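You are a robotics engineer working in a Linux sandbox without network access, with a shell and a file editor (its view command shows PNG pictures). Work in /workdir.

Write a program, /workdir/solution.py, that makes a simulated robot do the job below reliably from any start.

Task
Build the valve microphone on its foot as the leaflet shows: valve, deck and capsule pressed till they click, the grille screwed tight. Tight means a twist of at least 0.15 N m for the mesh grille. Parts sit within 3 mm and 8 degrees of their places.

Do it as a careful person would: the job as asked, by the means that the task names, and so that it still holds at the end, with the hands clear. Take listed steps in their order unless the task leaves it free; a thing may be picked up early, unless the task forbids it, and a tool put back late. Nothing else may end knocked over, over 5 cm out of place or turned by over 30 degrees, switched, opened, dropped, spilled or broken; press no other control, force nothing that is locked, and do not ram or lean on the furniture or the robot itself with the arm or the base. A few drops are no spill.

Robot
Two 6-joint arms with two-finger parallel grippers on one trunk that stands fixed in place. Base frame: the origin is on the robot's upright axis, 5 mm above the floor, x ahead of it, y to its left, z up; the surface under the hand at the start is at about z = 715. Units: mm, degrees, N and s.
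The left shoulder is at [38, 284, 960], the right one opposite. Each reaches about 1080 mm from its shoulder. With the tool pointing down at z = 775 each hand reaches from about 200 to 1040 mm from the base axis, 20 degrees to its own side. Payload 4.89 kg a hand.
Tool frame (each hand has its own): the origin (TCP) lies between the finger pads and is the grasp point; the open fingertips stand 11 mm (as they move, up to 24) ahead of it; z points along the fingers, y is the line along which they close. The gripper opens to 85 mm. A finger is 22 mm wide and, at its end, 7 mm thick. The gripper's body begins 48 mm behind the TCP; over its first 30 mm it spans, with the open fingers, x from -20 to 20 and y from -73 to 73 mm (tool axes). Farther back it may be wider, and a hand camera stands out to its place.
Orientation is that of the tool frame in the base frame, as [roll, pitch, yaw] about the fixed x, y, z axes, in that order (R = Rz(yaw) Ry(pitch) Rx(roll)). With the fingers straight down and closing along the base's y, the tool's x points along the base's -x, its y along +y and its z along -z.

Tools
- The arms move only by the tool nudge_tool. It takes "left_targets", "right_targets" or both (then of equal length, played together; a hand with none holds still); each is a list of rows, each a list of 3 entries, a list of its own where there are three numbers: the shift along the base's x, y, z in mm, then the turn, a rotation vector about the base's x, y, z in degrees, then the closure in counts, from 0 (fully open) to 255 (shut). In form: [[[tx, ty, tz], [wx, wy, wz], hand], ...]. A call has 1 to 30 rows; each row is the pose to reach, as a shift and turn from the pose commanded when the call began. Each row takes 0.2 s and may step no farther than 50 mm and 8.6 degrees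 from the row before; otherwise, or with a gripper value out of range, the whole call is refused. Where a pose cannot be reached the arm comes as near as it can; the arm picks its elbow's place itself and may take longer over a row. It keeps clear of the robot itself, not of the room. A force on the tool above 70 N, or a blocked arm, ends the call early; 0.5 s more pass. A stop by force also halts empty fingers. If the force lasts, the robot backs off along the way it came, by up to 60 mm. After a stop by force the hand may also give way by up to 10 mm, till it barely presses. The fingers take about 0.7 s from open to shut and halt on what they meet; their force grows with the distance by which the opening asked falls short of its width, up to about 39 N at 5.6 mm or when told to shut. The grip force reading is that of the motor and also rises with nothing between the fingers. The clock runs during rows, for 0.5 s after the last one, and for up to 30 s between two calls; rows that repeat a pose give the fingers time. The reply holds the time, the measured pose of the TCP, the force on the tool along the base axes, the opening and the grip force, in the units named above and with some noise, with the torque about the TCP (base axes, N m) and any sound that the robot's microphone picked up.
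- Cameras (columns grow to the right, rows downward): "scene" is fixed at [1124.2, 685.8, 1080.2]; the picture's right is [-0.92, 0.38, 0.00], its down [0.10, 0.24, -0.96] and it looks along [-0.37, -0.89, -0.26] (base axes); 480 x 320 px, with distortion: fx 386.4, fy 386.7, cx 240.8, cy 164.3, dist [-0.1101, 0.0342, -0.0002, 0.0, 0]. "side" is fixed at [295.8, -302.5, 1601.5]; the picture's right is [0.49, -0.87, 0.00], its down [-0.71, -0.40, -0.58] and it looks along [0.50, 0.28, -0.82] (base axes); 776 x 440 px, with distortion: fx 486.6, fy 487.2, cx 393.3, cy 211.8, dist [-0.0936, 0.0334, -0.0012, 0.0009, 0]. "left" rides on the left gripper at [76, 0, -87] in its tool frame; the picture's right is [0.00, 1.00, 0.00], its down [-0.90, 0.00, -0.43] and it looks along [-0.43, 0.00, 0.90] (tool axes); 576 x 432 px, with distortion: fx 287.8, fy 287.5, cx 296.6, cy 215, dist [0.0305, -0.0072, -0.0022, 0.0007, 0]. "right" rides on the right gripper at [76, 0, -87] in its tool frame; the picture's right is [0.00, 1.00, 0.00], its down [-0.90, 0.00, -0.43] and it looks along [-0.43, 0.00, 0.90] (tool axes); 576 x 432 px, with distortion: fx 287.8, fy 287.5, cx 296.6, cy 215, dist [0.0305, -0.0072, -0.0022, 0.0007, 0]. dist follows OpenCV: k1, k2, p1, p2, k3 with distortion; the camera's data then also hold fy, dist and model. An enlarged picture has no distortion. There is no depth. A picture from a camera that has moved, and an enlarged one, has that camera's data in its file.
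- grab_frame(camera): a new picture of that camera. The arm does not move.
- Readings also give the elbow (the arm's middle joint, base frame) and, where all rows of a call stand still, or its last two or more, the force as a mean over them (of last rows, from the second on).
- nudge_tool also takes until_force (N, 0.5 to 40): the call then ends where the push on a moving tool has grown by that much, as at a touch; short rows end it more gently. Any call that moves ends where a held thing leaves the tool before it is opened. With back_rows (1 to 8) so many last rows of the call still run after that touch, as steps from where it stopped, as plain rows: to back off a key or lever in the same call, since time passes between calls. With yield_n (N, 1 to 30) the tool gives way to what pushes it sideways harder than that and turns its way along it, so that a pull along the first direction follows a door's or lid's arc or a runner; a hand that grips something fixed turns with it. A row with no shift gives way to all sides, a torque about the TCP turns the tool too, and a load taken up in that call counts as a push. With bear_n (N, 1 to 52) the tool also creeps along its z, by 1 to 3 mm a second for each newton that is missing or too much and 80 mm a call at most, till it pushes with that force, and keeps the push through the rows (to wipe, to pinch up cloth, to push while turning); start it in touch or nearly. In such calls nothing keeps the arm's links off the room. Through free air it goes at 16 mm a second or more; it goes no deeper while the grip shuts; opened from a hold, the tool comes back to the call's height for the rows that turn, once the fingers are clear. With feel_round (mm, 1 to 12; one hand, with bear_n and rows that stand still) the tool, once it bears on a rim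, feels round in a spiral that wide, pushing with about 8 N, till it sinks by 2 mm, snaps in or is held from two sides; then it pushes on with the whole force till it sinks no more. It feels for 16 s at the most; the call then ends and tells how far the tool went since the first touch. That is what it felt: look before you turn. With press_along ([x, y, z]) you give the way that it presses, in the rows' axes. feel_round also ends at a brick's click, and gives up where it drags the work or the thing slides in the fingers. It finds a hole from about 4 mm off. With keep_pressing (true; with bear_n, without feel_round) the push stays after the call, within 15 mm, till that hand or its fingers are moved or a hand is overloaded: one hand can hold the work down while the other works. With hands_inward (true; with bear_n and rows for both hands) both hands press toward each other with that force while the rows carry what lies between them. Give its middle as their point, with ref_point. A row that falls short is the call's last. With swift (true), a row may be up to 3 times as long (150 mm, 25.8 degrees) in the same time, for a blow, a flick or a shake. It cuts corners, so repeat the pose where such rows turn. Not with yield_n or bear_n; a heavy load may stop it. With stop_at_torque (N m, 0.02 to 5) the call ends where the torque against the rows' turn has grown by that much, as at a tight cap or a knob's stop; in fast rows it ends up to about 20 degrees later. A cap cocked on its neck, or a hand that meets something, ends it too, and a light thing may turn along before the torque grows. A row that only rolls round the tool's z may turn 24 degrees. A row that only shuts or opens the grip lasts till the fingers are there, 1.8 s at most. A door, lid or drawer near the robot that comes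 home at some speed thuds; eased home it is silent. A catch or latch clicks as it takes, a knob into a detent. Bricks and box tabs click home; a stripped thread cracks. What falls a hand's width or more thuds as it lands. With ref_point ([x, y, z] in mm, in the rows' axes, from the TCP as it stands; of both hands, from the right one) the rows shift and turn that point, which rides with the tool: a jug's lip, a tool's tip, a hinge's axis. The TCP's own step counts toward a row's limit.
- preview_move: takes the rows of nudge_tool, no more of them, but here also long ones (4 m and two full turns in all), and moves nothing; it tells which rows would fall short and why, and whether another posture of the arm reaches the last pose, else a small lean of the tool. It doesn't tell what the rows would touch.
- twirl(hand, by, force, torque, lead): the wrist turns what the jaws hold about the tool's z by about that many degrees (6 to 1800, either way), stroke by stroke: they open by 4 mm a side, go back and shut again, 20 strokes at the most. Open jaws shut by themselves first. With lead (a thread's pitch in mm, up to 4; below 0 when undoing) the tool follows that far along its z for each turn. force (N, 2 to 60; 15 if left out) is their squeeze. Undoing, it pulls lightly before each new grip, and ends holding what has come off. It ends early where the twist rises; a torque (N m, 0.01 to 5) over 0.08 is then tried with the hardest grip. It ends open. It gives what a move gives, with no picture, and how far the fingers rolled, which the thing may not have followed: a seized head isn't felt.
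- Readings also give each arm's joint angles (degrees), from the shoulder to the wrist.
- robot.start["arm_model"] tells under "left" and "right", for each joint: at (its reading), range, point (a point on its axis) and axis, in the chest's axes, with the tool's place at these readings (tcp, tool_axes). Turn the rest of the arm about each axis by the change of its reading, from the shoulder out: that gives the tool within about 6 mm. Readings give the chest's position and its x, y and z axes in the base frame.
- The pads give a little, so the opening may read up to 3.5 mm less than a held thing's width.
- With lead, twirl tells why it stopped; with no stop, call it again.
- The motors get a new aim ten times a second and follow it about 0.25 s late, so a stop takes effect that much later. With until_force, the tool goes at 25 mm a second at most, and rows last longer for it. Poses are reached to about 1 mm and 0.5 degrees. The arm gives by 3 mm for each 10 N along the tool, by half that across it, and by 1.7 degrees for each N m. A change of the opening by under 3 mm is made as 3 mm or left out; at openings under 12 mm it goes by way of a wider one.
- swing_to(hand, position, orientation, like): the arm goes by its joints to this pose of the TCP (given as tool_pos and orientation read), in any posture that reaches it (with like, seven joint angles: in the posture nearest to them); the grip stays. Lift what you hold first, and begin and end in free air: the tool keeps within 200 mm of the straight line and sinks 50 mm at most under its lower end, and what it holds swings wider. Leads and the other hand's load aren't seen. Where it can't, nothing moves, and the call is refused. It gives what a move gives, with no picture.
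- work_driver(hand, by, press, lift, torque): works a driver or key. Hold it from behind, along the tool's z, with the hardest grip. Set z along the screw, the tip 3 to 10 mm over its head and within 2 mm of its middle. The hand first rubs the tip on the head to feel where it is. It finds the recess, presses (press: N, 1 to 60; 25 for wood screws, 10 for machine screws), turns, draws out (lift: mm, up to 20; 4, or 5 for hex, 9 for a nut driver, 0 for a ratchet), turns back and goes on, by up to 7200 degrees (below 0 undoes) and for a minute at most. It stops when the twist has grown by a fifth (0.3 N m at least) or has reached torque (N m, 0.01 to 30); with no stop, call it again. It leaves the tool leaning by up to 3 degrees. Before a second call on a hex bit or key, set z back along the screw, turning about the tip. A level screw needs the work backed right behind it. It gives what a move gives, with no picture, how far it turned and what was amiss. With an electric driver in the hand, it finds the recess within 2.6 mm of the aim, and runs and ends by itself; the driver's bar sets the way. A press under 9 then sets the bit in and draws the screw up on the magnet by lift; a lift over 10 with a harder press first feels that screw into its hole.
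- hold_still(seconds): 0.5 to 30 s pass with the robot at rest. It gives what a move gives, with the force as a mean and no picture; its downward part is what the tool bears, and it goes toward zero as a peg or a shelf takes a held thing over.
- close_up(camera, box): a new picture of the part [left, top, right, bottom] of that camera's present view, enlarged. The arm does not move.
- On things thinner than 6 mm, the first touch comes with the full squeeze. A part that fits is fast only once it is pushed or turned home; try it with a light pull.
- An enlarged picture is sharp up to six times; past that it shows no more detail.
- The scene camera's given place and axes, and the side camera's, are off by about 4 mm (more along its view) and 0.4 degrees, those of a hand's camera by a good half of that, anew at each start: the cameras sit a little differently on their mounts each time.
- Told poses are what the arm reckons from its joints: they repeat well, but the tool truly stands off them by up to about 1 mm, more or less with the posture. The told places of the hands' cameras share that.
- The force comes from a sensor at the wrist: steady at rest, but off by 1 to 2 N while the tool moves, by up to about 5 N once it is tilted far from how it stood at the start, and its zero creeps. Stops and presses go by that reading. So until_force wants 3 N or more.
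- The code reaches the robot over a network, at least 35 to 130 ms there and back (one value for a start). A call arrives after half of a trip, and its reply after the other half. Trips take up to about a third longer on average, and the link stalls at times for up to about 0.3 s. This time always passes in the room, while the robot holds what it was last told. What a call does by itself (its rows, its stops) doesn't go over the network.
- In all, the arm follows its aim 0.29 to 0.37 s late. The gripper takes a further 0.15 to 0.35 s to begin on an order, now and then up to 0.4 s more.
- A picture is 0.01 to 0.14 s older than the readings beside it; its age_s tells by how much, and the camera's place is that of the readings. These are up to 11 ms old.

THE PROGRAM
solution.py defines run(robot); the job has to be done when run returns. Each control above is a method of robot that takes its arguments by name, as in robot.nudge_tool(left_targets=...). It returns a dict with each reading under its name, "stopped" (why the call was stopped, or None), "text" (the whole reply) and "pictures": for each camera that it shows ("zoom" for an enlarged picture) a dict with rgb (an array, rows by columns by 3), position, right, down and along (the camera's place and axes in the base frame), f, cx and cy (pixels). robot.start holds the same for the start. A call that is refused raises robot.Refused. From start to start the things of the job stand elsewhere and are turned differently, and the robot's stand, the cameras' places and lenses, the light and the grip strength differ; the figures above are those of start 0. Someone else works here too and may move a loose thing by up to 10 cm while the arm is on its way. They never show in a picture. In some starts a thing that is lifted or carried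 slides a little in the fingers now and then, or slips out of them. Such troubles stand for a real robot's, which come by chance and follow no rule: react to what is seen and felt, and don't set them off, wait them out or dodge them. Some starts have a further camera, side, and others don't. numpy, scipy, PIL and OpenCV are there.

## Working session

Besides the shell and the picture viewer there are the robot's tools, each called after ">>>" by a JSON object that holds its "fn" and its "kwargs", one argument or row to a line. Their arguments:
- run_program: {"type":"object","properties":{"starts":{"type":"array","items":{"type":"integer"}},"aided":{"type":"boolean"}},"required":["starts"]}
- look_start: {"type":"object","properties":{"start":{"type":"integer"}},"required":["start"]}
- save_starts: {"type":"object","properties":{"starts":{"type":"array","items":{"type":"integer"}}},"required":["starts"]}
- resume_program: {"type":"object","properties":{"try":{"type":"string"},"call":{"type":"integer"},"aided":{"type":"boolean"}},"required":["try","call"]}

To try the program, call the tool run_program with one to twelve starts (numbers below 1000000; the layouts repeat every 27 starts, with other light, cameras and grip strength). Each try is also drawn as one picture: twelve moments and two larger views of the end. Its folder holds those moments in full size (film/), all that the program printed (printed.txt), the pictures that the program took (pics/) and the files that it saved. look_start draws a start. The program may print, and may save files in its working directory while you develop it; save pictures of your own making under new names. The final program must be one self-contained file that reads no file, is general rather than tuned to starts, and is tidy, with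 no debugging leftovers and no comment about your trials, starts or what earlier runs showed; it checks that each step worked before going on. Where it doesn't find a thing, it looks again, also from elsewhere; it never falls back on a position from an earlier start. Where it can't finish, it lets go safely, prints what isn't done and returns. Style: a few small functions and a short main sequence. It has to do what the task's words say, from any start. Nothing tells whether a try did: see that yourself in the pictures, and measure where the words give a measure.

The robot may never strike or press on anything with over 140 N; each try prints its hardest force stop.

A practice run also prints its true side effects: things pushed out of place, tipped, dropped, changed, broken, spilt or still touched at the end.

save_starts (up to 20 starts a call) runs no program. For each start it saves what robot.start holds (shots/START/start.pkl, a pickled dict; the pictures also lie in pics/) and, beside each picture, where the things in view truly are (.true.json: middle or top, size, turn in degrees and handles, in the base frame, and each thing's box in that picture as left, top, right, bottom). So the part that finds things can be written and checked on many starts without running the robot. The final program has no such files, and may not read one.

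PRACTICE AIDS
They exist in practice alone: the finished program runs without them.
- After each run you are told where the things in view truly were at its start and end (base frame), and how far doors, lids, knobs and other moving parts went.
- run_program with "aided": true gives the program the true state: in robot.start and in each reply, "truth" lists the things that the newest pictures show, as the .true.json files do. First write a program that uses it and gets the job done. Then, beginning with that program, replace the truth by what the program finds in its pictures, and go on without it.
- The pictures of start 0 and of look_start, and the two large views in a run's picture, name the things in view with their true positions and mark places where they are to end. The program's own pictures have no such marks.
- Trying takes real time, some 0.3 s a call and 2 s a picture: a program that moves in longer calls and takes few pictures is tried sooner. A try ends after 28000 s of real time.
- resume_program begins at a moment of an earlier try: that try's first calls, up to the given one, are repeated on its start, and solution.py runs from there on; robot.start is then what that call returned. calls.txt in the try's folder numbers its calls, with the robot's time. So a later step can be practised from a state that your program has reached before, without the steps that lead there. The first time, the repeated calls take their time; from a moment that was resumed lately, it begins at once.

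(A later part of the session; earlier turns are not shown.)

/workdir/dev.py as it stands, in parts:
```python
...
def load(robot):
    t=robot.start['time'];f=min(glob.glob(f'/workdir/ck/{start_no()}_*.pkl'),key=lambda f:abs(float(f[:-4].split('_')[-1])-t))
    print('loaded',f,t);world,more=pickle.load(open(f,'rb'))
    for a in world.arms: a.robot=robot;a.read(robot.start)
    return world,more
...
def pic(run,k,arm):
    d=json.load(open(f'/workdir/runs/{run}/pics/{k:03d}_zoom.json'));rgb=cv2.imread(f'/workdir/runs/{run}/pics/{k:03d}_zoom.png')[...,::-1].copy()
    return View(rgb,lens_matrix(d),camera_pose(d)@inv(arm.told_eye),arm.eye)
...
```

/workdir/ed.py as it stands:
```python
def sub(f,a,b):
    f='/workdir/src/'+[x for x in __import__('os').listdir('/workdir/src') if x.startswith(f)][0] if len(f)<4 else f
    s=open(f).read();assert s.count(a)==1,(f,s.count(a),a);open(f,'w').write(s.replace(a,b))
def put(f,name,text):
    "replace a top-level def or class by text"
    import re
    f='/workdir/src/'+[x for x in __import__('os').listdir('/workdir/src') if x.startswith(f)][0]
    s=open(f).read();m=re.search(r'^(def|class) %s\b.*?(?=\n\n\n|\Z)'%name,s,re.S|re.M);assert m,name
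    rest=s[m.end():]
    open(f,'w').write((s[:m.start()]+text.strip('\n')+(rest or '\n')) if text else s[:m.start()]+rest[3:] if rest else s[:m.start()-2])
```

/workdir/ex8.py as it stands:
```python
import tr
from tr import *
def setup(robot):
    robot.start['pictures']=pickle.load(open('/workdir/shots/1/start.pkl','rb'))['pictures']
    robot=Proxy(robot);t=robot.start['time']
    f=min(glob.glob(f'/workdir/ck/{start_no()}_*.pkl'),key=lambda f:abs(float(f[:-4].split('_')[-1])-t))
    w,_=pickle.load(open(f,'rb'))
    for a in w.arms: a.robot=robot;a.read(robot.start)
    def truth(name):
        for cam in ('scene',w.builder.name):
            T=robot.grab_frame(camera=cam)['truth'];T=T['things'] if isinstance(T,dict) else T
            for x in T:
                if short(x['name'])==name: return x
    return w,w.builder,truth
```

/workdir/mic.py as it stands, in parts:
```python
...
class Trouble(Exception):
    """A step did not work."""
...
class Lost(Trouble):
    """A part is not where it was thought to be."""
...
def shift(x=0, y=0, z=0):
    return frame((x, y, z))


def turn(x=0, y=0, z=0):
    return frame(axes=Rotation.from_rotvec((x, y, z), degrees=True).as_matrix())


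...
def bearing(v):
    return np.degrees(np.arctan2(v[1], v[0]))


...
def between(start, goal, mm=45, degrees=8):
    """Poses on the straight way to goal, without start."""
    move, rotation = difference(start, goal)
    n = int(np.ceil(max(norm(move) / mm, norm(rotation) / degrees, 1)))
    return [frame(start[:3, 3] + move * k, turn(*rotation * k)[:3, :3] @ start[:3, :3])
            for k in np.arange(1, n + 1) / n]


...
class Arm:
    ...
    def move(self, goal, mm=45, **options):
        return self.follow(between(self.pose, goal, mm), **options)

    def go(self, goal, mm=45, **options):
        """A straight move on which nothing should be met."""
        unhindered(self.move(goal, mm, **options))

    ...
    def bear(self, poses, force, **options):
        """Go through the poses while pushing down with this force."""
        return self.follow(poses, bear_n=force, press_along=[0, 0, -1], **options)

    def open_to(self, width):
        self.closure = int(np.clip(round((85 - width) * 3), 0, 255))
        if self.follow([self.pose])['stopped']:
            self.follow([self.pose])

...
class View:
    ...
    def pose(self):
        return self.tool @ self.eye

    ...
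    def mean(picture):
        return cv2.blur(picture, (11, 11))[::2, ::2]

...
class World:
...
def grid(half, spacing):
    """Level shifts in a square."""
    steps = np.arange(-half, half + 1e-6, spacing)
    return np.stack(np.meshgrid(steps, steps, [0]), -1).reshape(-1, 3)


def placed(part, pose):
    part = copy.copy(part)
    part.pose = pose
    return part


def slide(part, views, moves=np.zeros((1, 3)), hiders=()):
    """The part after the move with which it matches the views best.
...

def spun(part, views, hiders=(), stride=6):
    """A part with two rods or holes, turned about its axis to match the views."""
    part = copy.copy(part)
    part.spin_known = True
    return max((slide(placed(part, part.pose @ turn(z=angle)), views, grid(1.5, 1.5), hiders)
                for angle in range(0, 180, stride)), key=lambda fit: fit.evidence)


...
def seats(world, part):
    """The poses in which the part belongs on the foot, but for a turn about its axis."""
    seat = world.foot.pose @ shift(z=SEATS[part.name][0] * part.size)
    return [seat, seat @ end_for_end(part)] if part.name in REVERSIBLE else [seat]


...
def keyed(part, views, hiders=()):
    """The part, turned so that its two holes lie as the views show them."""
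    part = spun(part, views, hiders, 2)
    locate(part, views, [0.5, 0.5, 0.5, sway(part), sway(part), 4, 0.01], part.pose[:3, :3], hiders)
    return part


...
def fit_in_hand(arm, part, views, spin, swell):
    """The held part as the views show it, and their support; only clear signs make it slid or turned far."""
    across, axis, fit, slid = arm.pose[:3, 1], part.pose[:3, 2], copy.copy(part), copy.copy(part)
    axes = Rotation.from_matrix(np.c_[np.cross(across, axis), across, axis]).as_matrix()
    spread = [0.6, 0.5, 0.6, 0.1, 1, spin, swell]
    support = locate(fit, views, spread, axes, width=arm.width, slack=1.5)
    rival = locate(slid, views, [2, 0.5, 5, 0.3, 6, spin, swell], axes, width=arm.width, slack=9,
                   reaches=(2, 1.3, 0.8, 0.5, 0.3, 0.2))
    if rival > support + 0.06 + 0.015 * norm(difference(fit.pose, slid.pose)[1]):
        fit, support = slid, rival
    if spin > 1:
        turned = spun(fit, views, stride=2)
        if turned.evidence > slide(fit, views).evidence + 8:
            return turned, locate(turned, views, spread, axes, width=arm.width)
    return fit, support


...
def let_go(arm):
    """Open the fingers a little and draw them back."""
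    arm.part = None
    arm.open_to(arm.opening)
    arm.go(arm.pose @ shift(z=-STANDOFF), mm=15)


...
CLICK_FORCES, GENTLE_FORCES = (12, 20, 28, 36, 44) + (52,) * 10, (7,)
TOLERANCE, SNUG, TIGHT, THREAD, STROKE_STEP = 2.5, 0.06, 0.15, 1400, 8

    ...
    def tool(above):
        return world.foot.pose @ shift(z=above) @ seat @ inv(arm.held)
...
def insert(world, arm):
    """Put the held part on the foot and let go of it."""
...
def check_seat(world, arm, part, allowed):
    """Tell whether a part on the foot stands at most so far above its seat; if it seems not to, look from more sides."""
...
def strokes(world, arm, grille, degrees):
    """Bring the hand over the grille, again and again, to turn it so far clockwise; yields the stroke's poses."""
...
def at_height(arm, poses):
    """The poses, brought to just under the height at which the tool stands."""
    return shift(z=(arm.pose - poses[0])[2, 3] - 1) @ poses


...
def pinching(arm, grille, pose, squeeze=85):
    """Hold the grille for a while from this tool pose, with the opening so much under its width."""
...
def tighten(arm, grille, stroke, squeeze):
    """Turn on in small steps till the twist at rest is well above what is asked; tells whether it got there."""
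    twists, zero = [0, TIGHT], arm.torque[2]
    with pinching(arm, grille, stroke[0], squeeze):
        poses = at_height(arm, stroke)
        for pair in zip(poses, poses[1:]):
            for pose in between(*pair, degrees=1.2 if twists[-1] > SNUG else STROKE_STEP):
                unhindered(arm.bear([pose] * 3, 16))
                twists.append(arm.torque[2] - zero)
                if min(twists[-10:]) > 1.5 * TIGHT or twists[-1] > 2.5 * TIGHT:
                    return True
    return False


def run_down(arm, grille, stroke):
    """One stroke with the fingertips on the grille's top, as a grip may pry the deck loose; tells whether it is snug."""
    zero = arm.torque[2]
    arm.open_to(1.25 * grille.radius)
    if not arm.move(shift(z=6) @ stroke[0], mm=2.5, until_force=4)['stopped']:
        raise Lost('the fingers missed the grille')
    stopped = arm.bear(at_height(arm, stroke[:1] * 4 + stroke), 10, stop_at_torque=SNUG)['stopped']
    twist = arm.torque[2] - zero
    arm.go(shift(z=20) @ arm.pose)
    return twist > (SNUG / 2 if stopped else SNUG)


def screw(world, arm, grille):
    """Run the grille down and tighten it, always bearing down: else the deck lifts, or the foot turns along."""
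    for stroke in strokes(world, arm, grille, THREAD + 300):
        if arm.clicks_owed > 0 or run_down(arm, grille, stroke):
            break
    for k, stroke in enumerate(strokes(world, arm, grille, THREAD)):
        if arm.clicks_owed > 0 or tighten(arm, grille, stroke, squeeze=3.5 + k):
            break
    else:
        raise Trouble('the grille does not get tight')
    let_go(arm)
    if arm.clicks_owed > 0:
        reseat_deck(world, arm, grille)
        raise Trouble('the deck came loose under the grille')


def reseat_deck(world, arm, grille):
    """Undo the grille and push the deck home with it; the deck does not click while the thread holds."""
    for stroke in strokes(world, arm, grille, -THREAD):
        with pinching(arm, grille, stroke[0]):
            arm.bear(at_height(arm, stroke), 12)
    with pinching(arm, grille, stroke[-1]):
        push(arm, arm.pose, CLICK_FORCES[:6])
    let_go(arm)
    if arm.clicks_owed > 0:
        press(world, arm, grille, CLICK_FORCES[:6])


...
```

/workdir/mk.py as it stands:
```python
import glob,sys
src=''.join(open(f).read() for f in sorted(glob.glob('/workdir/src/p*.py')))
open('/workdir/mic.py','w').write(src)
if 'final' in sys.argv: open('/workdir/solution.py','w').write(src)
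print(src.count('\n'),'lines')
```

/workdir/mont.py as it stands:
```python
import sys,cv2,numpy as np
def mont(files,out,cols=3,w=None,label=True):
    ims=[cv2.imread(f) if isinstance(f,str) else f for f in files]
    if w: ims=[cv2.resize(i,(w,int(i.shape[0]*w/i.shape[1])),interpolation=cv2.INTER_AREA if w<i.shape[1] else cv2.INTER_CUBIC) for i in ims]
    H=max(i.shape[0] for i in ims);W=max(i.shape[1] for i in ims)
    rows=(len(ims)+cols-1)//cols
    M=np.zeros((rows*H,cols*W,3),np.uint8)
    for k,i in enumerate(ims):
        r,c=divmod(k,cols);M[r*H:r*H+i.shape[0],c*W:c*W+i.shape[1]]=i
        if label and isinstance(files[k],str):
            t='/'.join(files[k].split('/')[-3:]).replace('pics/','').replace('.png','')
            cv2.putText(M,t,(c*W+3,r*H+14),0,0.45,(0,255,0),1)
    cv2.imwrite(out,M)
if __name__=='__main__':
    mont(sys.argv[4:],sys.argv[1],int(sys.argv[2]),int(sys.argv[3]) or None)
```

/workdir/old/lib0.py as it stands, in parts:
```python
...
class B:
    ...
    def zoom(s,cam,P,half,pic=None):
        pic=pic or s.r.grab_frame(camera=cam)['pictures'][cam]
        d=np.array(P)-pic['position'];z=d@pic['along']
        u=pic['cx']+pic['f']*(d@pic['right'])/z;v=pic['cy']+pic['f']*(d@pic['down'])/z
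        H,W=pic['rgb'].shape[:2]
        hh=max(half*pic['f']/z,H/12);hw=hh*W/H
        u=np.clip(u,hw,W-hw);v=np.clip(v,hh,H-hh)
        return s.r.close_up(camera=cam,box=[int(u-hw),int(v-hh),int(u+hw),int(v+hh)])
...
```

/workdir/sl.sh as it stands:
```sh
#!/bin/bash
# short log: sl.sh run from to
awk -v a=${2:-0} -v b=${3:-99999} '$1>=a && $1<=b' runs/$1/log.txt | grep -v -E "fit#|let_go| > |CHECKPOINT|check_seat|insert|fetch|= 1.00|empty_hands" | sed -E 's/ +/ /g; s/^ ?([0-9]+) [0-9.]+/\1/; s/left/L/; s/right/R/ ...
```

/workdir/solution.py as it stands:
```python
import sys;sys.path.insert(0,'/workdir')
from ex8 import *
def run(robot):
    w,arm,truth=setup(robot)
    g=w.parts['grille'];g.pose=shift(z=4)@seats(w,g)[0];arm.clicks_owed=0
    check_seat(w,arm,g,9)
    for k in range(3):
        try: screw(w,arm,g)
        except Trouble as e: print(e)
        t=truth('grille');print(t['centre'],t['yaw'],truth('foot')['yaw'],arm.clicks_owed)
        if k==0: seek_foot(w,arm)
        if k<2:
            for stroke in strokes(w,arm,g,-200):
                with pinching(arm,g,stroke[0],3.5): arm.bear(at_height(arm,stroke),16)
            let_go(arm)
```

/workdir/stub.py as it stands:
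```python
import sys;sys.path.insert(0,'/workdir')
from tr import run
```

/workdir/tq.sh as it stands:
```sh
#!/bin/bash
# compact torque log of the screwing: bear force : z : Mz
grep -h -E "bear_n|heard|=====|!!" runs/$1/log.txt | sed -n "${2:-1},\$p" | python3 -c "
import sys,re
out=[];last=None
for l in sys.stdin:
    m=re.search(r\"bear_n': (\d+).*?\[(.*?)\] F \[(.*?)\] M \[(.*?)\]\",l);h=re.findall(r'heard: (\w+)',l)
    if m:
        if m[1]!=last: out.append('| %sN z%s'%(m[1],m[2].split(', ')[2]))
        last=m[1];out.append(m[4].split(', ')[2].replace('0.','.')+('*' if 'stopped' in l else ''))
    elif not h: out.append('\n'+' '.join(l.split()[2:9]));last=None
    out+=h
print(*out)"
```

>>> {"fn": "resume_program", "kwargs": {
  "try": "076_start38",
  "call": 430,
  "aided": true
}}

```text
start 38: the program ran to its end; ended at 2213 s after 774 calls; force stops 0; side effects: none; picture: runs/080_start38/film.png
truly, at the start (base frame, mm): transformer can middle [966.0, -27.0, 741.0], turned -4.0 degrees; round circuit card middle [947.0, -170.0, 748.0], turned 169.0 degrees; trim ring middle [616.0, -25.0, 746.0], turned -130.0 degrees; body tube middle [655.0, -203.0, 785.0], turned -94.0 degrees; foam windscreen middle [582.0, -134.0, 768.0], turned 88.0 degrees; miniature valve middle [861.0, -130.0, 764.0], turned 176.0 degrees; capsule deck middle [731.0, -22.0, 747.0], turned 18.0 degrees; microphone capsule middle [1013.0, -162.0, 740.0], turned -138.0 degrees; mesh grille middle [504.0, -124.0, 756.0], turned -77.0 degrees; coiled lead middle [343.0, -483.0, 1140.0], turned -94.0 degrees; yellow duster middle [427.0, -280.0, 747.0], its own corners [[333.0, -274.0, 731.0], [439.0, -266.0, 731.0], [518.0, -353.0, 731.0], [341.0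, -339.0, 731.0]], 30% lying open
truly, at the end (base frame, mm): trim ring middle [759.0, -123.0, 792.0], turned -134.0 degrees; body tube middle [759.0, -123.0, 841.0], turned -83.0 degrees; foam windscreen middle [643.0, -134.0, 768.0], turned 93.0 degrees; mesh grille middle [760.0, -124.0, 915.0], turned -137.0 degrees; microphone foot middle [759.0, -123.0, 811.0], turned 176.0 degrees; microphone job board middle [758.0, -147.0, 735.0], turned 176.0 degrees; coiled lead middle [343.0, -483.0, 1140.0], turned -94.0 degrees; capsule holder middle [854.0, -225.0, 746.0], turned 176.0 degrees; microphone leaflet middle [778.0, -461.0, 863.0], turned 175.0 degrees; yellow duster middle [427.0, -280.0, 747.0], its own corners [[333.0, -274.0, 731.0], [439.0, -266.0, 731.0], [518.0, -353.0, 731.0], [341.0, -339.0, 731.0]], 30% lying open
the deck came loose under the grille
[760.0, -123.0, 915.0] 155.0 175.0 0
the deck came loose under the grille
[759.0, -123.0, 915.0] -52.0 175.0 0
the deck came loose under the grille
[760.0, -124.0, 915.0] -137.0 176.0 0
```

```bash
cd /workdir && ./tq.sh $(ls runs | tail -1); grep seek_foot runs/$(ls runs | tail -1)/log.txt
```

```text
| 10N z961.8 .02 -.01* .01* .0* .01* -.01* .0* .0* -.03* .02 .05 .01* .01* | 16N z943.2 .01 .0 -.04 -.02 -.02 .0 -.04 .0 .0 -.01 .0 .0 .0 .0 .0 .0 -.01 .02 .02 .02 .02 .01 .02 .03 .02 .02 .02 .03 .04 .03 .01 .04 .05 .03 .03 .02 .03 .02 .03 .03 .02 .01 .0 .0 .01 .0 .02 .02 .02 .01 .0 .0 .0 .01 .01 .01 .02 .01 .02 .02 .01 .02 .0 .0 .04 .03 .02 -.01 .01 .03 .02 .01 .02 .04 .0 .0 .01 -.04 .0 .0 .0 .0 .02 .0 .02 .01 .01 .01 .03 .02 .03 .04 .03 .03 .04 .02 .02 .01 .02 .0 pop .02 .0 .02 .02 .02 .02 .03 .03 .01 .03 .0 .01 .02 .01 .01 .02 .0 .02 .03 .02 .02 .02 .01 .04 .03 .03 .05 .04 .04 .05 .04 .03 snap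 .02 .03 .03 pop .04 .05 .04 .03 .01 .03 .04 -.02 .02 .02 .02 .03 .01 .01 .02 .03 .02 .01 .02 .04 .03 .03 .02 .01 .03 .02 .04 .03 .05 .05 snap .03 .02 .03 .01 .03 .02 pop .01 .01 .0 .01 .03 .01 .01 .01 .02 .01 .01 -.02 .01 .01 .03 .02 .02 .04 .04 .03 .04 .01 .03 .02 .02 .06 .14 | 12N z944.0 -.04 -.03 .02 -.04 -.04 -.02 -.03 -.02 -.02 -.04 -.04 .0 | 20N z937.0 -.01 | 28N z937.0 .0 | 36N z937.1 -.01 snap | 5N z937.2 -.02 | 16N z943.3 -.05 -.07 | 10N z962.1 -.02* .05 .0* -.01* .0* .0* -.03* .05 -.01* .0* .05 -.01* .0* | 16N z944.1 -.02 .0 .0 -.02 -.01 .01 .02 .03 .02 .01 .02 .02 .01 .01 .01 .03 .03 .01 .02 .02 .04 .04 .03 .03 -.01 .04 .05 .04 .04 .05 .01 .01 .01 .02 .02 .03 .01 pop .02 .01 -.01 .03 .0 .0 -.01 .02 .02 .02 .02 .02 .02 .01 -.04 .03 .0 .01 .05 .03 .03 .01 .03 | 12N z943.9 -.04 -.05 -.02 -.04 -.04 -.04 -.06 -.03 -.06 -.04 -.06 -.01 | 20N z937.0 .0 | 28N z937.5 -.01 snap | 5N z937.7 .0 | 16N z941.5 -.07 -.05 | 10N z961.8 .04 .05 | 16N z943.9 .01 pop -.02 .02 .03 .02 .02 .0 .01 .02 .02 .0 .01 -.01 .0 .0 .0 .01 .01 .02 .03 .03 .02 .02 .03 .03 .04 .03 .04 .04 .08 | 12N z943.8 -.04 -.03 -.06 -.05 -.06 -.07 -.05 -.05 -.06 -.05 -.07 .0 | 20N z936.4 .0 | 28N z936.5 .0 snap | 5N z936.8 .01
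 394 1435.4  fit#3 seek_foot foot 3 0.75 [-0.74  0.    0.64] [-0.   -0.02  0.13] sw 0.00
 394 1435.4  fit#5 seek_foot foot 3 0.78 [-0.06  0.03 -0.1 ] [-0.   -0.01 -0.29] sw 0.00
```

```bash
cd /workdir && cat > e3.py <<'EOF'
from ed import *
put('p9','run_down','''
def run_down(arm, grille, stroke):
    """One stroke with the fingertips on the grille's top, as a grip may pry the deck loose; tells whether it is snug."""
    arm.open_to(1.3 * grille.radius)
    if not arm.move(shift(z=6) @ stroke[0], mm=2.5, until_force=4)['stopped']:
        raise Lost('the fingers missed the grille')
    arm.bear([arm.pose] * 5, 12)
    stopped, twist = arm.bear(at_height(arm, stroke[1:]), 12, stop_at_torque=1.25 * SNUG)['stopped'], arm.torque[2]
    arm.go(shift(z=20) @ arm.pose)
    return bool(stopped) or twist - arm.torque[2] > SNUG
''')
put('p9','screw','''
def screw(world, arm, grille):
    """Run the grille down and tighten it, always bearing down: else the deck lifts, or the foot turns along."""
    snug = False
    for k, stroke in enumerate(strokes(world, arm, grille, 3 * THREAD)):
        overdue = max(k - THREAD // (STROKE_STEP * (len(stroke) - 1)) - 2, 0)
        if (snug or overdue) and tighten(arm, grille, stroke[:6 + 6 * overdue], squeeze=3.5 + overdue // 3):
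            break
        if arm.clicks_owed > 0:
            break
        snug = not (snug or overdue) and run_down(arm, grille, stroke)
    else:
        raise Trouble('the grille does not get tight')
    let_go(arm)
    if arm.clicks_owed > 0:
        reseat_deck(world, arm, grille)
        raise Trouble('the deck came loose under the grille')
''')
sub('p9',"2.5, 0.06, 0.15, 1400, 8","2.5, 0.075, 0.15, 1400, 8")
sub('p9',"degrees=1.2 if twists[-1] > SNUG else STROKE_STEP)","degrees=1.2 if twists[-1] > SNUG else STROKE_STEP / 2 + 1)")
sub('p9',"    with pinching(arm, grille, stroke[-1]):\n","    with pinching(arm, grille, arm.pose):\n")
EOF
python3 e3.py && python3 mk.py; sed -i 's/if k==0: seek_foot(w,arm)/pass/' solution.py
```

```text
1808 lines
```

>>> {"fn": "resume_program", "kwargs": {
  "try": "076_start38",
  "call": 430,
  "aided": true
}}

```text
start 38: the program ran to its end; ended at 1130 s after 192 calls; force stops 0; side effects: none; picture: runs/081_start38/film.png
truly, at the start (base frame, mm): transformer can middle [966.0, -27.0, 741.0], turned -4.0 degrees; round circuit card middle [947.0, -170.0, 748.0], turned 169.0 degrees; trim ring middle [616.0, -25.0, 746.0], turned -130.0 degrees; body tube middle [655.0, -203.0, 785.0], turned -94.0 degrees; foam windscreen middle [582.0, -134.0, 768.0], turned 88.0 degrees; miniature valve middle [861.0, -130.0, 764.0], turned 176.0 degrees; capsule deck middle [731.0, -22.0, 747.0], turned 18.0 degrees; microphone capsule middle [1013.0, -162.0, 740.0], turned -138.0 degrees; mesh grille middle [504.0, -124.0, 756.0], turned -77.0 degrees; coiled lead middle [343.0, -483.0, 1140.0], turned -94.0 degrees; yellow duster middle [427.0, -280.0, 747.0], its own corners [[333.0, -274.0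, 731.0], [439.0, -266.0, 731.0], [518.0, -353.0, 731.0], [341.0, -339.0, 731.0]], 30% lying open
truly, at the end (base frame, mm): trim ring middle [759.0, -122.0, 792.0], turned -135.0 degrees; body tube middle [759.0, -123.0, 841.0], turned -83.0 degrees; foam windscreen middle [643.0, -134.0, 768.0], turned 93.0 degrees; mesh grille middle [759.0, -123.0, 911.0], turned 85.0 degrees; microphone foot middle [760.0, -123.0, 811.0], turned 175.0 degrees; microphone job board middle [758.0, -147.0, 735.0], turned 176.0 degrees; coiled lead middle [343.0, -483.0, 1140.0], turned -94.0 degrees; capsule holder middle [854.0, -225.0, 746.0], turned 176.0 degrees; microphone leaflet middle [778.0, -461.0, 863.0], turned 175.0 degrees; yellow duster middle [427.0, -280.0, 747.0], its own corners [[333.0, -274.0, 731.0], [439.0, -266.0, 731.0], [518.0, -353.0, 731.0], [341.0, -339.0, 731.0]], 30% lying open
[759.0, -123.0, 911.0] 86.0 176.0 0
[759.0, -123.0, 911.0] 86.0 175.0 0
[759.0, -123.0, 911.0] 85.0 175.0 0
```

```bash
cd /workdir && ./tq.sh $(ls runs | tail -1)
```

```text
| 12N z961.8 -.01 .03 .0 .03 .0 .03 .0 .03 .01 .03 .01 .04 .01 .02 .0 .02 -.01 .02 .0 -.02* | 16N z943.1 .07 .05 .08 .1 .0 -.08 -.03 .0 .02 .11 .56 -.02 -.04 | 12N z958.7 .0 .04 -.03 -.01* | 16N z943.6 .07 .11 .1 .13 .12 .12 .07 -.01 -.05 -.08 .0 .04 -.02 .2 .18 .19 .19 .17 .24 .49 -.03 -.04 | 12N z958.6 -.02 .04 .0 .01* | 16N z942.9 .06 .14 .12 .17 .2 .17 .17 .17 .15 .16 .1 .02 .03 .0 -.04 .47
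```

```bash
cd /workdir && cat > solution.py <<'EOF'
import sys;sys.path.insert(0,'/workdir')
from ex8 import *
def run(robot):
    w,arm,truth=setup(robot)
    g=w.parts['grille'];g.pose=shift(z=4)@seats(w,g)[0];arm.clicks_owed=0
    check_seat(w,arm,g,9)
    b0=arm.bear
    def bear(poses,force,**o):
        r=b0(poses,force,**o)
        if force==16 or r['stopped']: print('%.0f/%d:%.2f'%(bearing(arm.pose[:3,1]),truth('grille')['yaw'],arm.torque[2]),end=' ')
        return r
    arm.bear=bear
    screw(w,arm,g);print('\nafter',truth('grille')['yaw'],truth('foot')['yaw'])
    for stroke in strokes(w,arm,g,-1):
        print('zero',arm.torque[2])
        with pinching(arm,g,stroke[0]):
            P=at_height(arm,stroke)
            for p in between(P[0],P[5],degrees=1.2): arm.bear([p]*3,16)
    let_go(arm);print('\nafter',truth('grille')['yaw'],truth('foot')['yaw'])
EOF
```

```text
(no output)
```

>>> {"fn": "resume_program", "kwargs": {
  "try": "076_start38",
  "call": 430,
  "aided": true
}}

```text
start 38: the program ran to its end; ended at 1004 s after 190 calls; force stops 0; side effects: none; picture: runs/082_start38/film.png
truly, at the start (base frame, mm): transformer can middle [966.0, -27.0, 741.0], turned -4.0 degrees; round circuit card middle [947.0, -170.0, 748.0], turned 169.0 degrees; trim ring middle [616.0, -25.0, 746.0], turned -130.0 degrees; body tube middle [655.0, -203.0, 785.0], turned -94.0 degrees; foam windscreen middle [582.0, -134.0, 768.0], turned 88.0 degrees; miniature valve middle [861.0, -130.0, 764.0], turned 176.0 degrees; capsule deck middle [731.0, -22.0, 747.0], turned 18.0 degrees; microphone capsule middle [1013.0, -162.0, 740.0], turned -138.0 degrees; mesh grille middle [504.0, -124.0, 756.0], turned -77.0 degrees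; coiled lead middle [343.0, -483.0, 1140.0], turned -94.0 degrees; yellow duster middle [427.0, -280.0, 747.0], its own corners [[333.0, -274.0, 731.0], [439.0, -266.0, 731.0], [518.0, -353.0, 731.0], [341.0, -339.0, 731.0]], 30% lying open
truly, at the end (base frame, mm): trim ring middle [760.0, -122.0, 792.0], turned -134.0 degrees; body tube middle [759.0, -123.0, 841.0], turned -82.0 degrees; foam windscreen middle [643.0, -134.0, 768.0], turned 93.0 degrees; mesh grille middle [760.0, -123.0, 911.0], turned 125.0 degrees; microphone foot middle [760.0, -123.0, 811.0], turned 176.0 degrees; coiled lead middle [343.0, -483.0, 1140.0], turned -94.0 degrees; microphone job board middle [758.0, -147.0, 735.0], turned 176.0 degrees; capsule holder middle [855.0, -225.0, 746.0], turned 176.0 degrees; microphone leaflet middle [778.0, -461.0, 863.0], turned 175.0 degrees; yellow duster middle [427.0, -280.0, 747.0], its own corners [[333.0, -274.0, 731.0], [439.0, -266.0, 731.0], [518.0, -353.0, 731.0], [341.0, -339.0, 731.0]], 30% lying open
83/96:-0.03 121/96:0.11 120/95:0.15 119/95:0.09 117/94:0.17 116/93:0.16 115/92:0.18 114/92:0.11 113/91:0.08 111/91:-0.01 111/91:-0.03 109/91:-0.07 108/91:-0.03 107/91:-0.06 106/90:0.13 105/89:0.11 104/89:0.13 103/88:0.18 101/86:0.18 101/86:0.31 99/86:0.52 
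after 86.0 175.0
zero 0.02
-13/87:-0.18 -12/88:-0.17 -10/90:-0.18 -9/91:-0.19 -8/92:-0.18 -7/93:-0.19 -6/94:-0.16 -5/95:-0.16 -3/97:-0.15 -3/97:-0.15 -1/99:-0.14 0/100:-0.12 1/101:-0.14 2/102:-0.11 4/103:-0.10 5/105:-0.10 6/105:-0.10 7/107:-0.06 8/108:-0.09 9/109:-0.09 11/110:-0.07 12/111:-0.05 13/112:-0.04 14/113:-0.04 15/115:-0.04 17/116:-0.05 17/117:-0.05 19/118:-0.02 20/119:-0.03 21/120:-0.05 22/122:-0.03 24/123:-0.04 25/124:-0.04 26/125:-0.06 
after 125.0 176.0
```

```bash
cd /workdir && cat > e4.py <<'EOF'
from ed import *
put('p9','screw','''
def screw(world, arm, grille):
    """Run the grille down and tighten it, always bearing down: else the deck lifts, or the foot turns along."""
    snug, squeeze = False, 3.5
    for k, stroke in enumerate(strokes(world, arm, grille, 3 * THREAD)):
        overdue = (k - 3) * STROKE_STEP * len(stroke) > THREAD
        if arm.clicks_owed > 0:
            break
        if not (snug or overdue):
            snug = run_down(arm, grille, stroke)
        elif tighten(arm, grille, stroke if overdue else stroke[:6], squeeze):
            break
        else:
            snug, squeeze = False, squeeze + 0.7
    else:
        raise Trouble('the grille does not get tight')
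    let_go(arm)
    if arm.clicks_owed > 0:
        reseat_deck(world, arm, grille)
        raise Trouble('the deck came loose under the grille')
''')
EOF
python3 e4.py && python3 mk.py; cp stub.py solution.py; ./sl.sh 076_start34 | tr '|' '\n' | grep -B5 -A7 '!!' | paste -sd'|'; grep -B12 '!! NoWay' runs/076_start34/log.txt | sed -E 's/ +/ /g' | cut -c1-130; for s in 29 32 34 40; do ./tq.sh 076_start$s | grep "===== grille" | cut -c1-120; done
```

```text
1811 lines
179 examine L card|185 pick L card 0/6 f1|193 lower L|197 = 0.00|199 lower L|199 !! NoWay the card cannot be put there with this grip|200 set_down L|207 ===== card|207 examine L card|213 pick L card -8/7 f1|221 lower L|235 ===== valve|235 examine L valve
 188 274.1 fit#32 pick card 3 0.76 [0.14 0.06 0.13] [-0. 0. -0.14] sw -0.39
 192 280.1 fit#33 fit_in_hand card 1 0.76 [-0.71 -0.22 -0.49] [-0.01 0.01 -0. ] sw -0.38
 192 280.1 fit#34 fit_in_hand card 1 0.76 [-0.69 -0.22 -0.51] [-0.05 0.01 -0. ] sw -0.37
 193 282.8 insert left
 193 282.8 lower left
 196 287.9 fit#35 fit_in_hand card 1 0.75 [0.09 0.02 0.51] [-0.03 0.04 0.81] sw -0.37
 196 287.9 fit#36 fit_in_hand card 1 0.78 [0.03 0.03 0.59] [-0.01 0.05 -8.93] sw -0.38
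 196 287.9 fit#37 fit_in_hand card 1 0.73 [0.01 0. 0. ] [-0. -0.05 1.21] sw -0.37
 197 287.9 fit#38 check_foot foot 1 0.74 [-0. -0.05 0. ] [ 0. -0. -0.02] sw 0.02
 197 287.9 = 0.00
 199 290.9 fit#39 check_foot foot 1 0.76 [0.06 0.33 0.02] [ 0. -0. 0.17] sw 0.18
 199 290.9 lower left
 199 290.9 !! NoWay the card cannot be put there with this grip
===== grille pop snap | 7N z913.7 .06 .05 .07 .05 .05 -.04* | 16N z914.5 .15 .15 .14 .15 .16 .07 .16 .1 .3 .35 pop .47 s
===== grille pop snap | 7N z911.5 .02 .01 .03 .02 -.12* | 16N z913.6 .11 .15 .13 .14 .17 .15 .15 .38 .85 
===== grille pop snap | 7N z928.4 .03 .06 .06 .06 -.07* | 16N z928.7 .03 .14 .12 pop .14 .07 .16 .17 .17 .19 .19 .2 .21 
===== grille pop snap | 7N z921.3 .02 .03 .04 .03 -.1* | 16N z922.2 .05 .09 .13 .07 .13 .07 pop .1 .12 .1 .14 .14 .17 .1
```

```bash
cd /workdir && python3 mont.py v/m1.png 4 420 runs/076_start34/dbg/{033,035,036,037}_*; for s in 29 32 34 38 40 31 36 42; do echo "== $s"; awk '/===== grille/{f=1} /screw/{f=0} f' runs/076_start$s/log.txt | grep " > " | sed -E 's/ +/ /g; s/stopped in.*//' | cut -c1-120; done
```

```text
== 29
 401 655.5 > heard: pop l {'until_force': 4} [766.7, 225.1, 898.9] F [-0.1, -0.8, 3.0] M [0.12, -0.06, 0.03] w 44.5 
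 402 657.0 > heard: snap l {} [766.7, 225.1, 898.9] F [0.1, -1.0, 2.2] M [0.14, -0.03, 0.03] w 57.2 
== 32
 394 617.8 > heard: pop l {'until_force': 4} [860.0, 232.1, 899.3] F [-0.9, -0.6, -2.1] M [0.12, 0.21, 0.09] w 45.2 
 395 619.2 > heard: snap l {} [860.0, 232.1, 899.4] F [1.3, -1.1, -0.6] M [0.12, 0.11, 0.1] w 57.6 
== 34
 450 760.7 > heard: pop l {'until_force': 4} [830.6, 293.0, 911.4] F [0.2, -0.5, 1.1] M [0.07, 0.04, 0.04] w 47.5 
 451 762.2 > heard: snap l {} [830.6, 293.0, 911.4] F [0.1, 0.0, 0.4] M [0.03, 0.03, 0.04] w 60.7 
== 38
 423 737.3 > l {'until_force': 4} [759.4, -122.6, 932.3] F [0.9, 1.1, 1.7] M [-0.19, 0.14, 0.0] w 49.1 
 424 738.8 > l {'until_force': 9} [759.3, -122.5, 932.2] F [1.0, 1.0, 1.5] M [-0.12, 0.11, 0.01] w 49.1 
 425 740.2 > l {'until_force': 9} [759.2, -122.5, 932.1] F [0.7, 1.1, 1.9] M [-0.16, 0.1, 0.0] w 49.1 
 426 757.5 > heard: pop l {'bear_n': 9, 'feel_round': 1.5} [759.6, -123.3, 927.3] F [1.8, 2.8, 8.6] M [-0.11, -0.04, -0.
 427 758.9 > l {'until_force': 9} [759.4, -123.5, 927.2] F [0.9, 0.7, 1.3] M [-0.24, -0.02, -0.03] w 49.1 
 428 760.0 > heard: snap l {} [758.9, -123.3, 927.0] F [0.7, 1.6, 1.0] M [-0.25, 0.11, -0.01] w 61.6 
== 40
 405 638.6 > heard: pop r {'until_force': 4} [789.5, -115.9, 905.7] F [0.6, -0.4, 0.5] M [0.04, 0.1, 0.01] w 46.3 
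 406 639.9 > heard: snap r {} [789.7, -114.8, 905.8] F [0.7, -0.3, 0.4] M [0.06, 0.1, 0.02] w 58.4 
== 31
 405 720.6 > r {'until_force': 4} [804.5, -308.1, 915.7] F [-1.6, -0.8, 0.2] M [0.08, -0.06, 0.01] w 49.3 
== 36
 429 717.5 > r {'until_force': 4} [736.6, -131.2, 884.8] F [-0.4, 0.1, -1.1] M [0.03, 0.0, 0.01] w 43.5 
== 42
 487 771.0 > l {'until_force': 4} [836.1, 229.6, 895.7] F [0.4, 0.0, 0.1] M [-0.04, 0.01, 0.01] w 45.6 
```

View /workdir/v/m1.png

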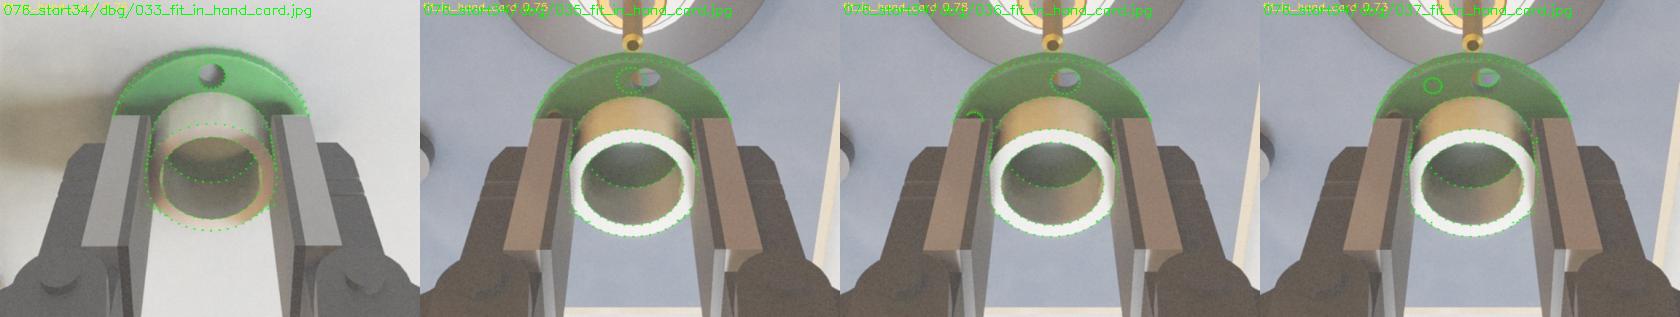

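```bash
cd /workdir && cat > e5.py <<'EOF'
from ed import *
sub('p6',"def spun(part, views, hiders=(), stride=6):","def spun(part, views, hiders=(), angles=range(0, 180, 6)):")
sub('p6',"for angle in range(0, 180, stride)), key","for angle in angles), key")
sub('p9',"spun(part, views, hiders, 2)","spun(part, views, hiders, range(0, 180, 2))")
sub('p9',"spun(fit, views, stride=2)","spun(fit, views, angles=range(-36, 37, 2))")
sub('p9','''        if arm.clicks_owed > 0:
            break
        if not (snug or overdue):''','''        if not (snug or overdue):''')
sub('p9','''            snug, squeeze = False, squeeze + 0.7
''','''            snug, squeeze = False, squeeze + 0.7
        if arm.clicks_owed > 0:
            break
''')
EOF
python3 e5.py; python3 mk.py; for d in runs/0[5-7]*_start*; do [ -f $d/log.txt ] && awk '/===== grille/{f=1} /screw/{exit} f' $d/log.txt | grep -o -E "heard: (pop|snap)" | cut -c8- | paste -sd,; done | sort | uniq -c; cat > t1.py <<'EOF'
from dev import *
w=pickle.load(open('runs/076_start34/w199.pkl','rb'));arm=w.builder
import glob
print(sorted(glob.glob('runs/076_start34/pics/*zoom.png'))[:2])
calls=[l.split() for l in open('runs/076_start34/calls.txt')]
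k=sum(1 for c in calls if c[0].isdigit() and int(c[0])<=196 and c[-1]=='close_up');print(k)
v=pic('076_start34',k,arm);p=placed(arm.part,v.tool@arm.held)
print([(a,round(slide(placed(p,p.pose@turn(z=a)),[v],grid(1.5,1.5)).evidence)) for a in range(0,180,4)])
EOF
python3 t1.py
```

```text
1811 lines
     36 
      1 pop
     20 pop,snap
['runs/076_start34/pics/002_zoom.png', 'runs/076_start34/pics/003_zoom.png']
98Traceback (most recent call last):
  File "/workdir/t1.py", line 7, in <module>
    v=pic('076_start34',k,arm);p=placed(arm.part,v.tool@arm.held)
  File "/workdir/dev.py", line 92, in pic
    d=json.load(open(f'/workdir/runs/{run}/pics/{k:03d}_zoom.json'));rgb=cv2.imread(f'/workdir/runs/{run}/pics/{k:03d}_zoom.png')[...,::-1].copy()
                ~~~~^^^^^^^^^^^^^^^^^^^^^^^^^^^^^^^^^^^^^^^^^^^^^^^
FileNotFoundError: [Errno 2] No such file or directory: '/workdir/runs/076_start34/pics/098_zoom.json'
```

```bash
cd /workdir && ls runs/076_start34/pics | grep png | sed -n 95,100p | paste -sd' '; sed -i "s/^v=pic('076_start34',k,arm)/v=pic('076_start34',196,arm)/" t1.py; python3 t1.py | tail -1;  for d in runs/0[5-7]*_start*; do [ -f $d/log.txt ] && [ "$(awk '/===== grille/{f=1} /screw/{exit} f' $d/log.txt | grep -o -E "heard: (pop|snap)" | cut -c8- | paste -sd,)" = pop ] && echo $d; done
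```

```text
198_zoom.png 203_zoom.png 204_zoom.png 208_zoom.png 212_zoom.png 215_zoom.png
98
runs/059_start8Traceback (most recent call last):
  File "/workdir/t1.py", line 7, in <module>
    v=pic('076_start34',196,arm);p=placed(arm.part,v.tool@arm.held)
  File "/workdir/dev.py", line 92, in pic
    d=json.load(open(f'/workdir/runs/{run}/pics/{k:03d}_zoom.json'));rgb=cv2.imread(f'/workdir/runs/{run}/pics/{k:03d}_zoom.png')[...,::-1].copy()
                ~~~~^^^^^^^^^^^^^^^^^^^^^^^^^^^^^^^^^^^^^^^^^^^^^^^
FileNotFoundError: [Errno 2] No such file or directory: '/workdir/runs/076_start34/pics/196_zoom.json'
```

```bash
cd /workdir && ls runs/076_start34/pics | grep png | sed -n 88,96p | paste -sd' '; sed -i "s/'076_start34',196/'076_start34',195/" t1.py; python3 t1.py | tail -1
```

```text
177_zoom.png 181_zoom.png 184_zoom.png 189_zoom.png 193_zoom.png 194_zoom.png 197_zoom.png 198_zoom.png 203_zoom.png
98Traceback (most recent call last):
  File "/workdir/t1.py", line 7, in <module>
    v=pic('076_start34',195,arm);p=placed(arm.part,v.tool@arm.held)
  File "/workdir/dev.py", line 92, in pic
    d=json.load(open(f'/workdir/runs/{run}/pics/{k:03d}_zoom.json'));rgb=cv2.imread(f'/workdir/runs/{run}/pics/{k:03d}_zoom.png')[...,::-1].copy()
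                ~~~~^^^^^^^^^^^^^^^^^^^^^^^^^^^^^^^^^^^^^^^^^^^^^^^
FileNotFoundError: [Errno 2] No such file or directory: '/workdir/runs/076_start34/pics/195_zoom.json'
```

```bash
cd /workdir && sed -i "s/'076_start34',195/'076_start34',197/" t1.py; python3 t1.py | tail -1
```

```text
[(0, -70), (4, -69), (8, -71), (12, -69), (16, -69), (20, -71), (24, -66), (28, -70), (32, -70), (36, -71), (40, -72), (44, -73), (48, -72), (52, -73), (56, -72), (60, -69), (64, -72), (68, -70), (72, -75), (76, -72), (80, -78), (84, -77), (88, -76), (92, -75), (96, -73), (100, -73), (104, -69), (108, -72), (112, -74), (116, -73), (120, -73), (124, -72), (128, -72), (132, -69), (136, -66), (140, -64), (144, -72), (148, -73), (152, -71), (156, -74), (160, -70), (164, -70), (168, -69), (172, -68), (176, -69)]
```

```bash
cd /workdir && for k in 189 193 203; do sed "s/'076_start34',197/'076_start34',$k/" t1.py > t2.py; python3 t2.py | tail -1 | sed 's/, /:/g; s/):(/ /g'; done
```

```text
[(0:-54 4:-54 8:-52 12:-53 16:-55 20:-56 24:-54 28:-55 32:-56 36:-54 40:-50 44:-55 48:-59 52:-59 56:-59 60:-55 64:-55 68:-62 72:-62 76:-55 80:-58 84:-58 88:-55 92:-57 96:-59 100:-53 104:-53 108:-58 112:-58 116:-54 120:-56 124:-59 128:-56 132:-57 136:-57 140:-54 144:-56 148:-54 152:-48 156:-51 160:-56 164:-56 168:-54 172:-53 176:-53)]
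[(0:-52 4:-53 8:-54 12:-53 16:-51 20:-54 24:-54 28:-55 32:-54 36:-54 40:-54 44:-53 48:-53 52:-55 56:-58 60:-55 64:-54 68:-59 72:-57 76:-55 80:-56 84:-59 88:-57 92:-56 96:-59 100:-56 104:-53 108:-58 112:-58 116:-55 120:-55 124:-54 128:-57 132:-53 136:-54 140:-54 144:-54 148:-53 152:-54 156:-54 160:-55 164:-55 168:-53 172:-54 176:-52)]
[(0:-78 4:-79 8:-75 12:-72 16:-73 20:-69 24:-75 28:-73 32:-72 36:-71 40:-75 44:-75 48:-78 52:-76 56:-73 60:-80 64:-81 68:-82 72:-83 76:-86 80:-81 84:-84 88:-84 92:-83 96:-81 100:-82 104:-79 108:-75 112:-76 116:-77 120:-76 124:-72 128:-71 132:-72 136:-73 140:-75 144:-69 148:-73 152:-73 156:-75 160:-79 164:-78 168:-79 172:-76 176:-76)]
```

```bash
cd /workdir && cat >> dev.py <<'EOF'
def pic_of(run,n,arm):
    "the saved picture under debug overlay n"
    o=cv2.resize(cv2.imread(glob.glob(f'/workdir/runs/{run}/dbg/{n:03d}_*')[0]),(32,24),interpolation=cv2.INTER_AREA)/255
    f=min(glob.glob(f'/workdir/runs/{run}/pics/*_zoom.png'),key=lambda f:abs(np.sqrt(cv2.resize(cv2.imread(f),(32,24),interpolation=cv2.INTER_AREA)/255)-o).mean())
    return pic(run,int(os.path.basename(f)[:-9]),arm)
EOF
cat > t1.py <<'EOF'
from dev import *
w=pickle.load(open('runs/076_start34/w199.pkl','rb'));arm=w.builder
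v=pic_of('076_start34',35,arm);p=placed(arm.part,v.tool@arm.held)
print(*['%d:%d'%(a,round(slide(placed(p,p.pose@turn(z=a)),[v],grid(1.5,1.5)).evidence)) for a in range(0,180,2)])
EOF
python3 t1.py
```

```text
0:68 2:66 4:63 6:63 8:60 10:62 12:62 14:59 16:61 18:59 20:57 22:56 24:55 26:57 28:60 30:59 32:58 34:59 36:61 38:61 40:62 42:65 44:63 46:63 48:63 50:61 52:61 54:58 56:57 58:57 60:58 62:60 64:61 66:64 68:63 70:64 72:66 74:65 76:60 78:59 80:57 82:55 84:55 86:57 88:56 90:53 92:54 94:55 96:57 98:61 100:60 102:60 104:59 106:59 108:57 110:59 112:60 114:61 116:62 118:61 120:63 122:63 124:62 126:59 128:57 130:58 132:58 134:58 136:58 138:58 140:60 142:64 144:66 146:66 148:67 150:66 152:62 154:62 156:61 158:58 160:59 162:58 164:58 166:61 168:61 170:60 172:59 174:61 176:65 178:67
```

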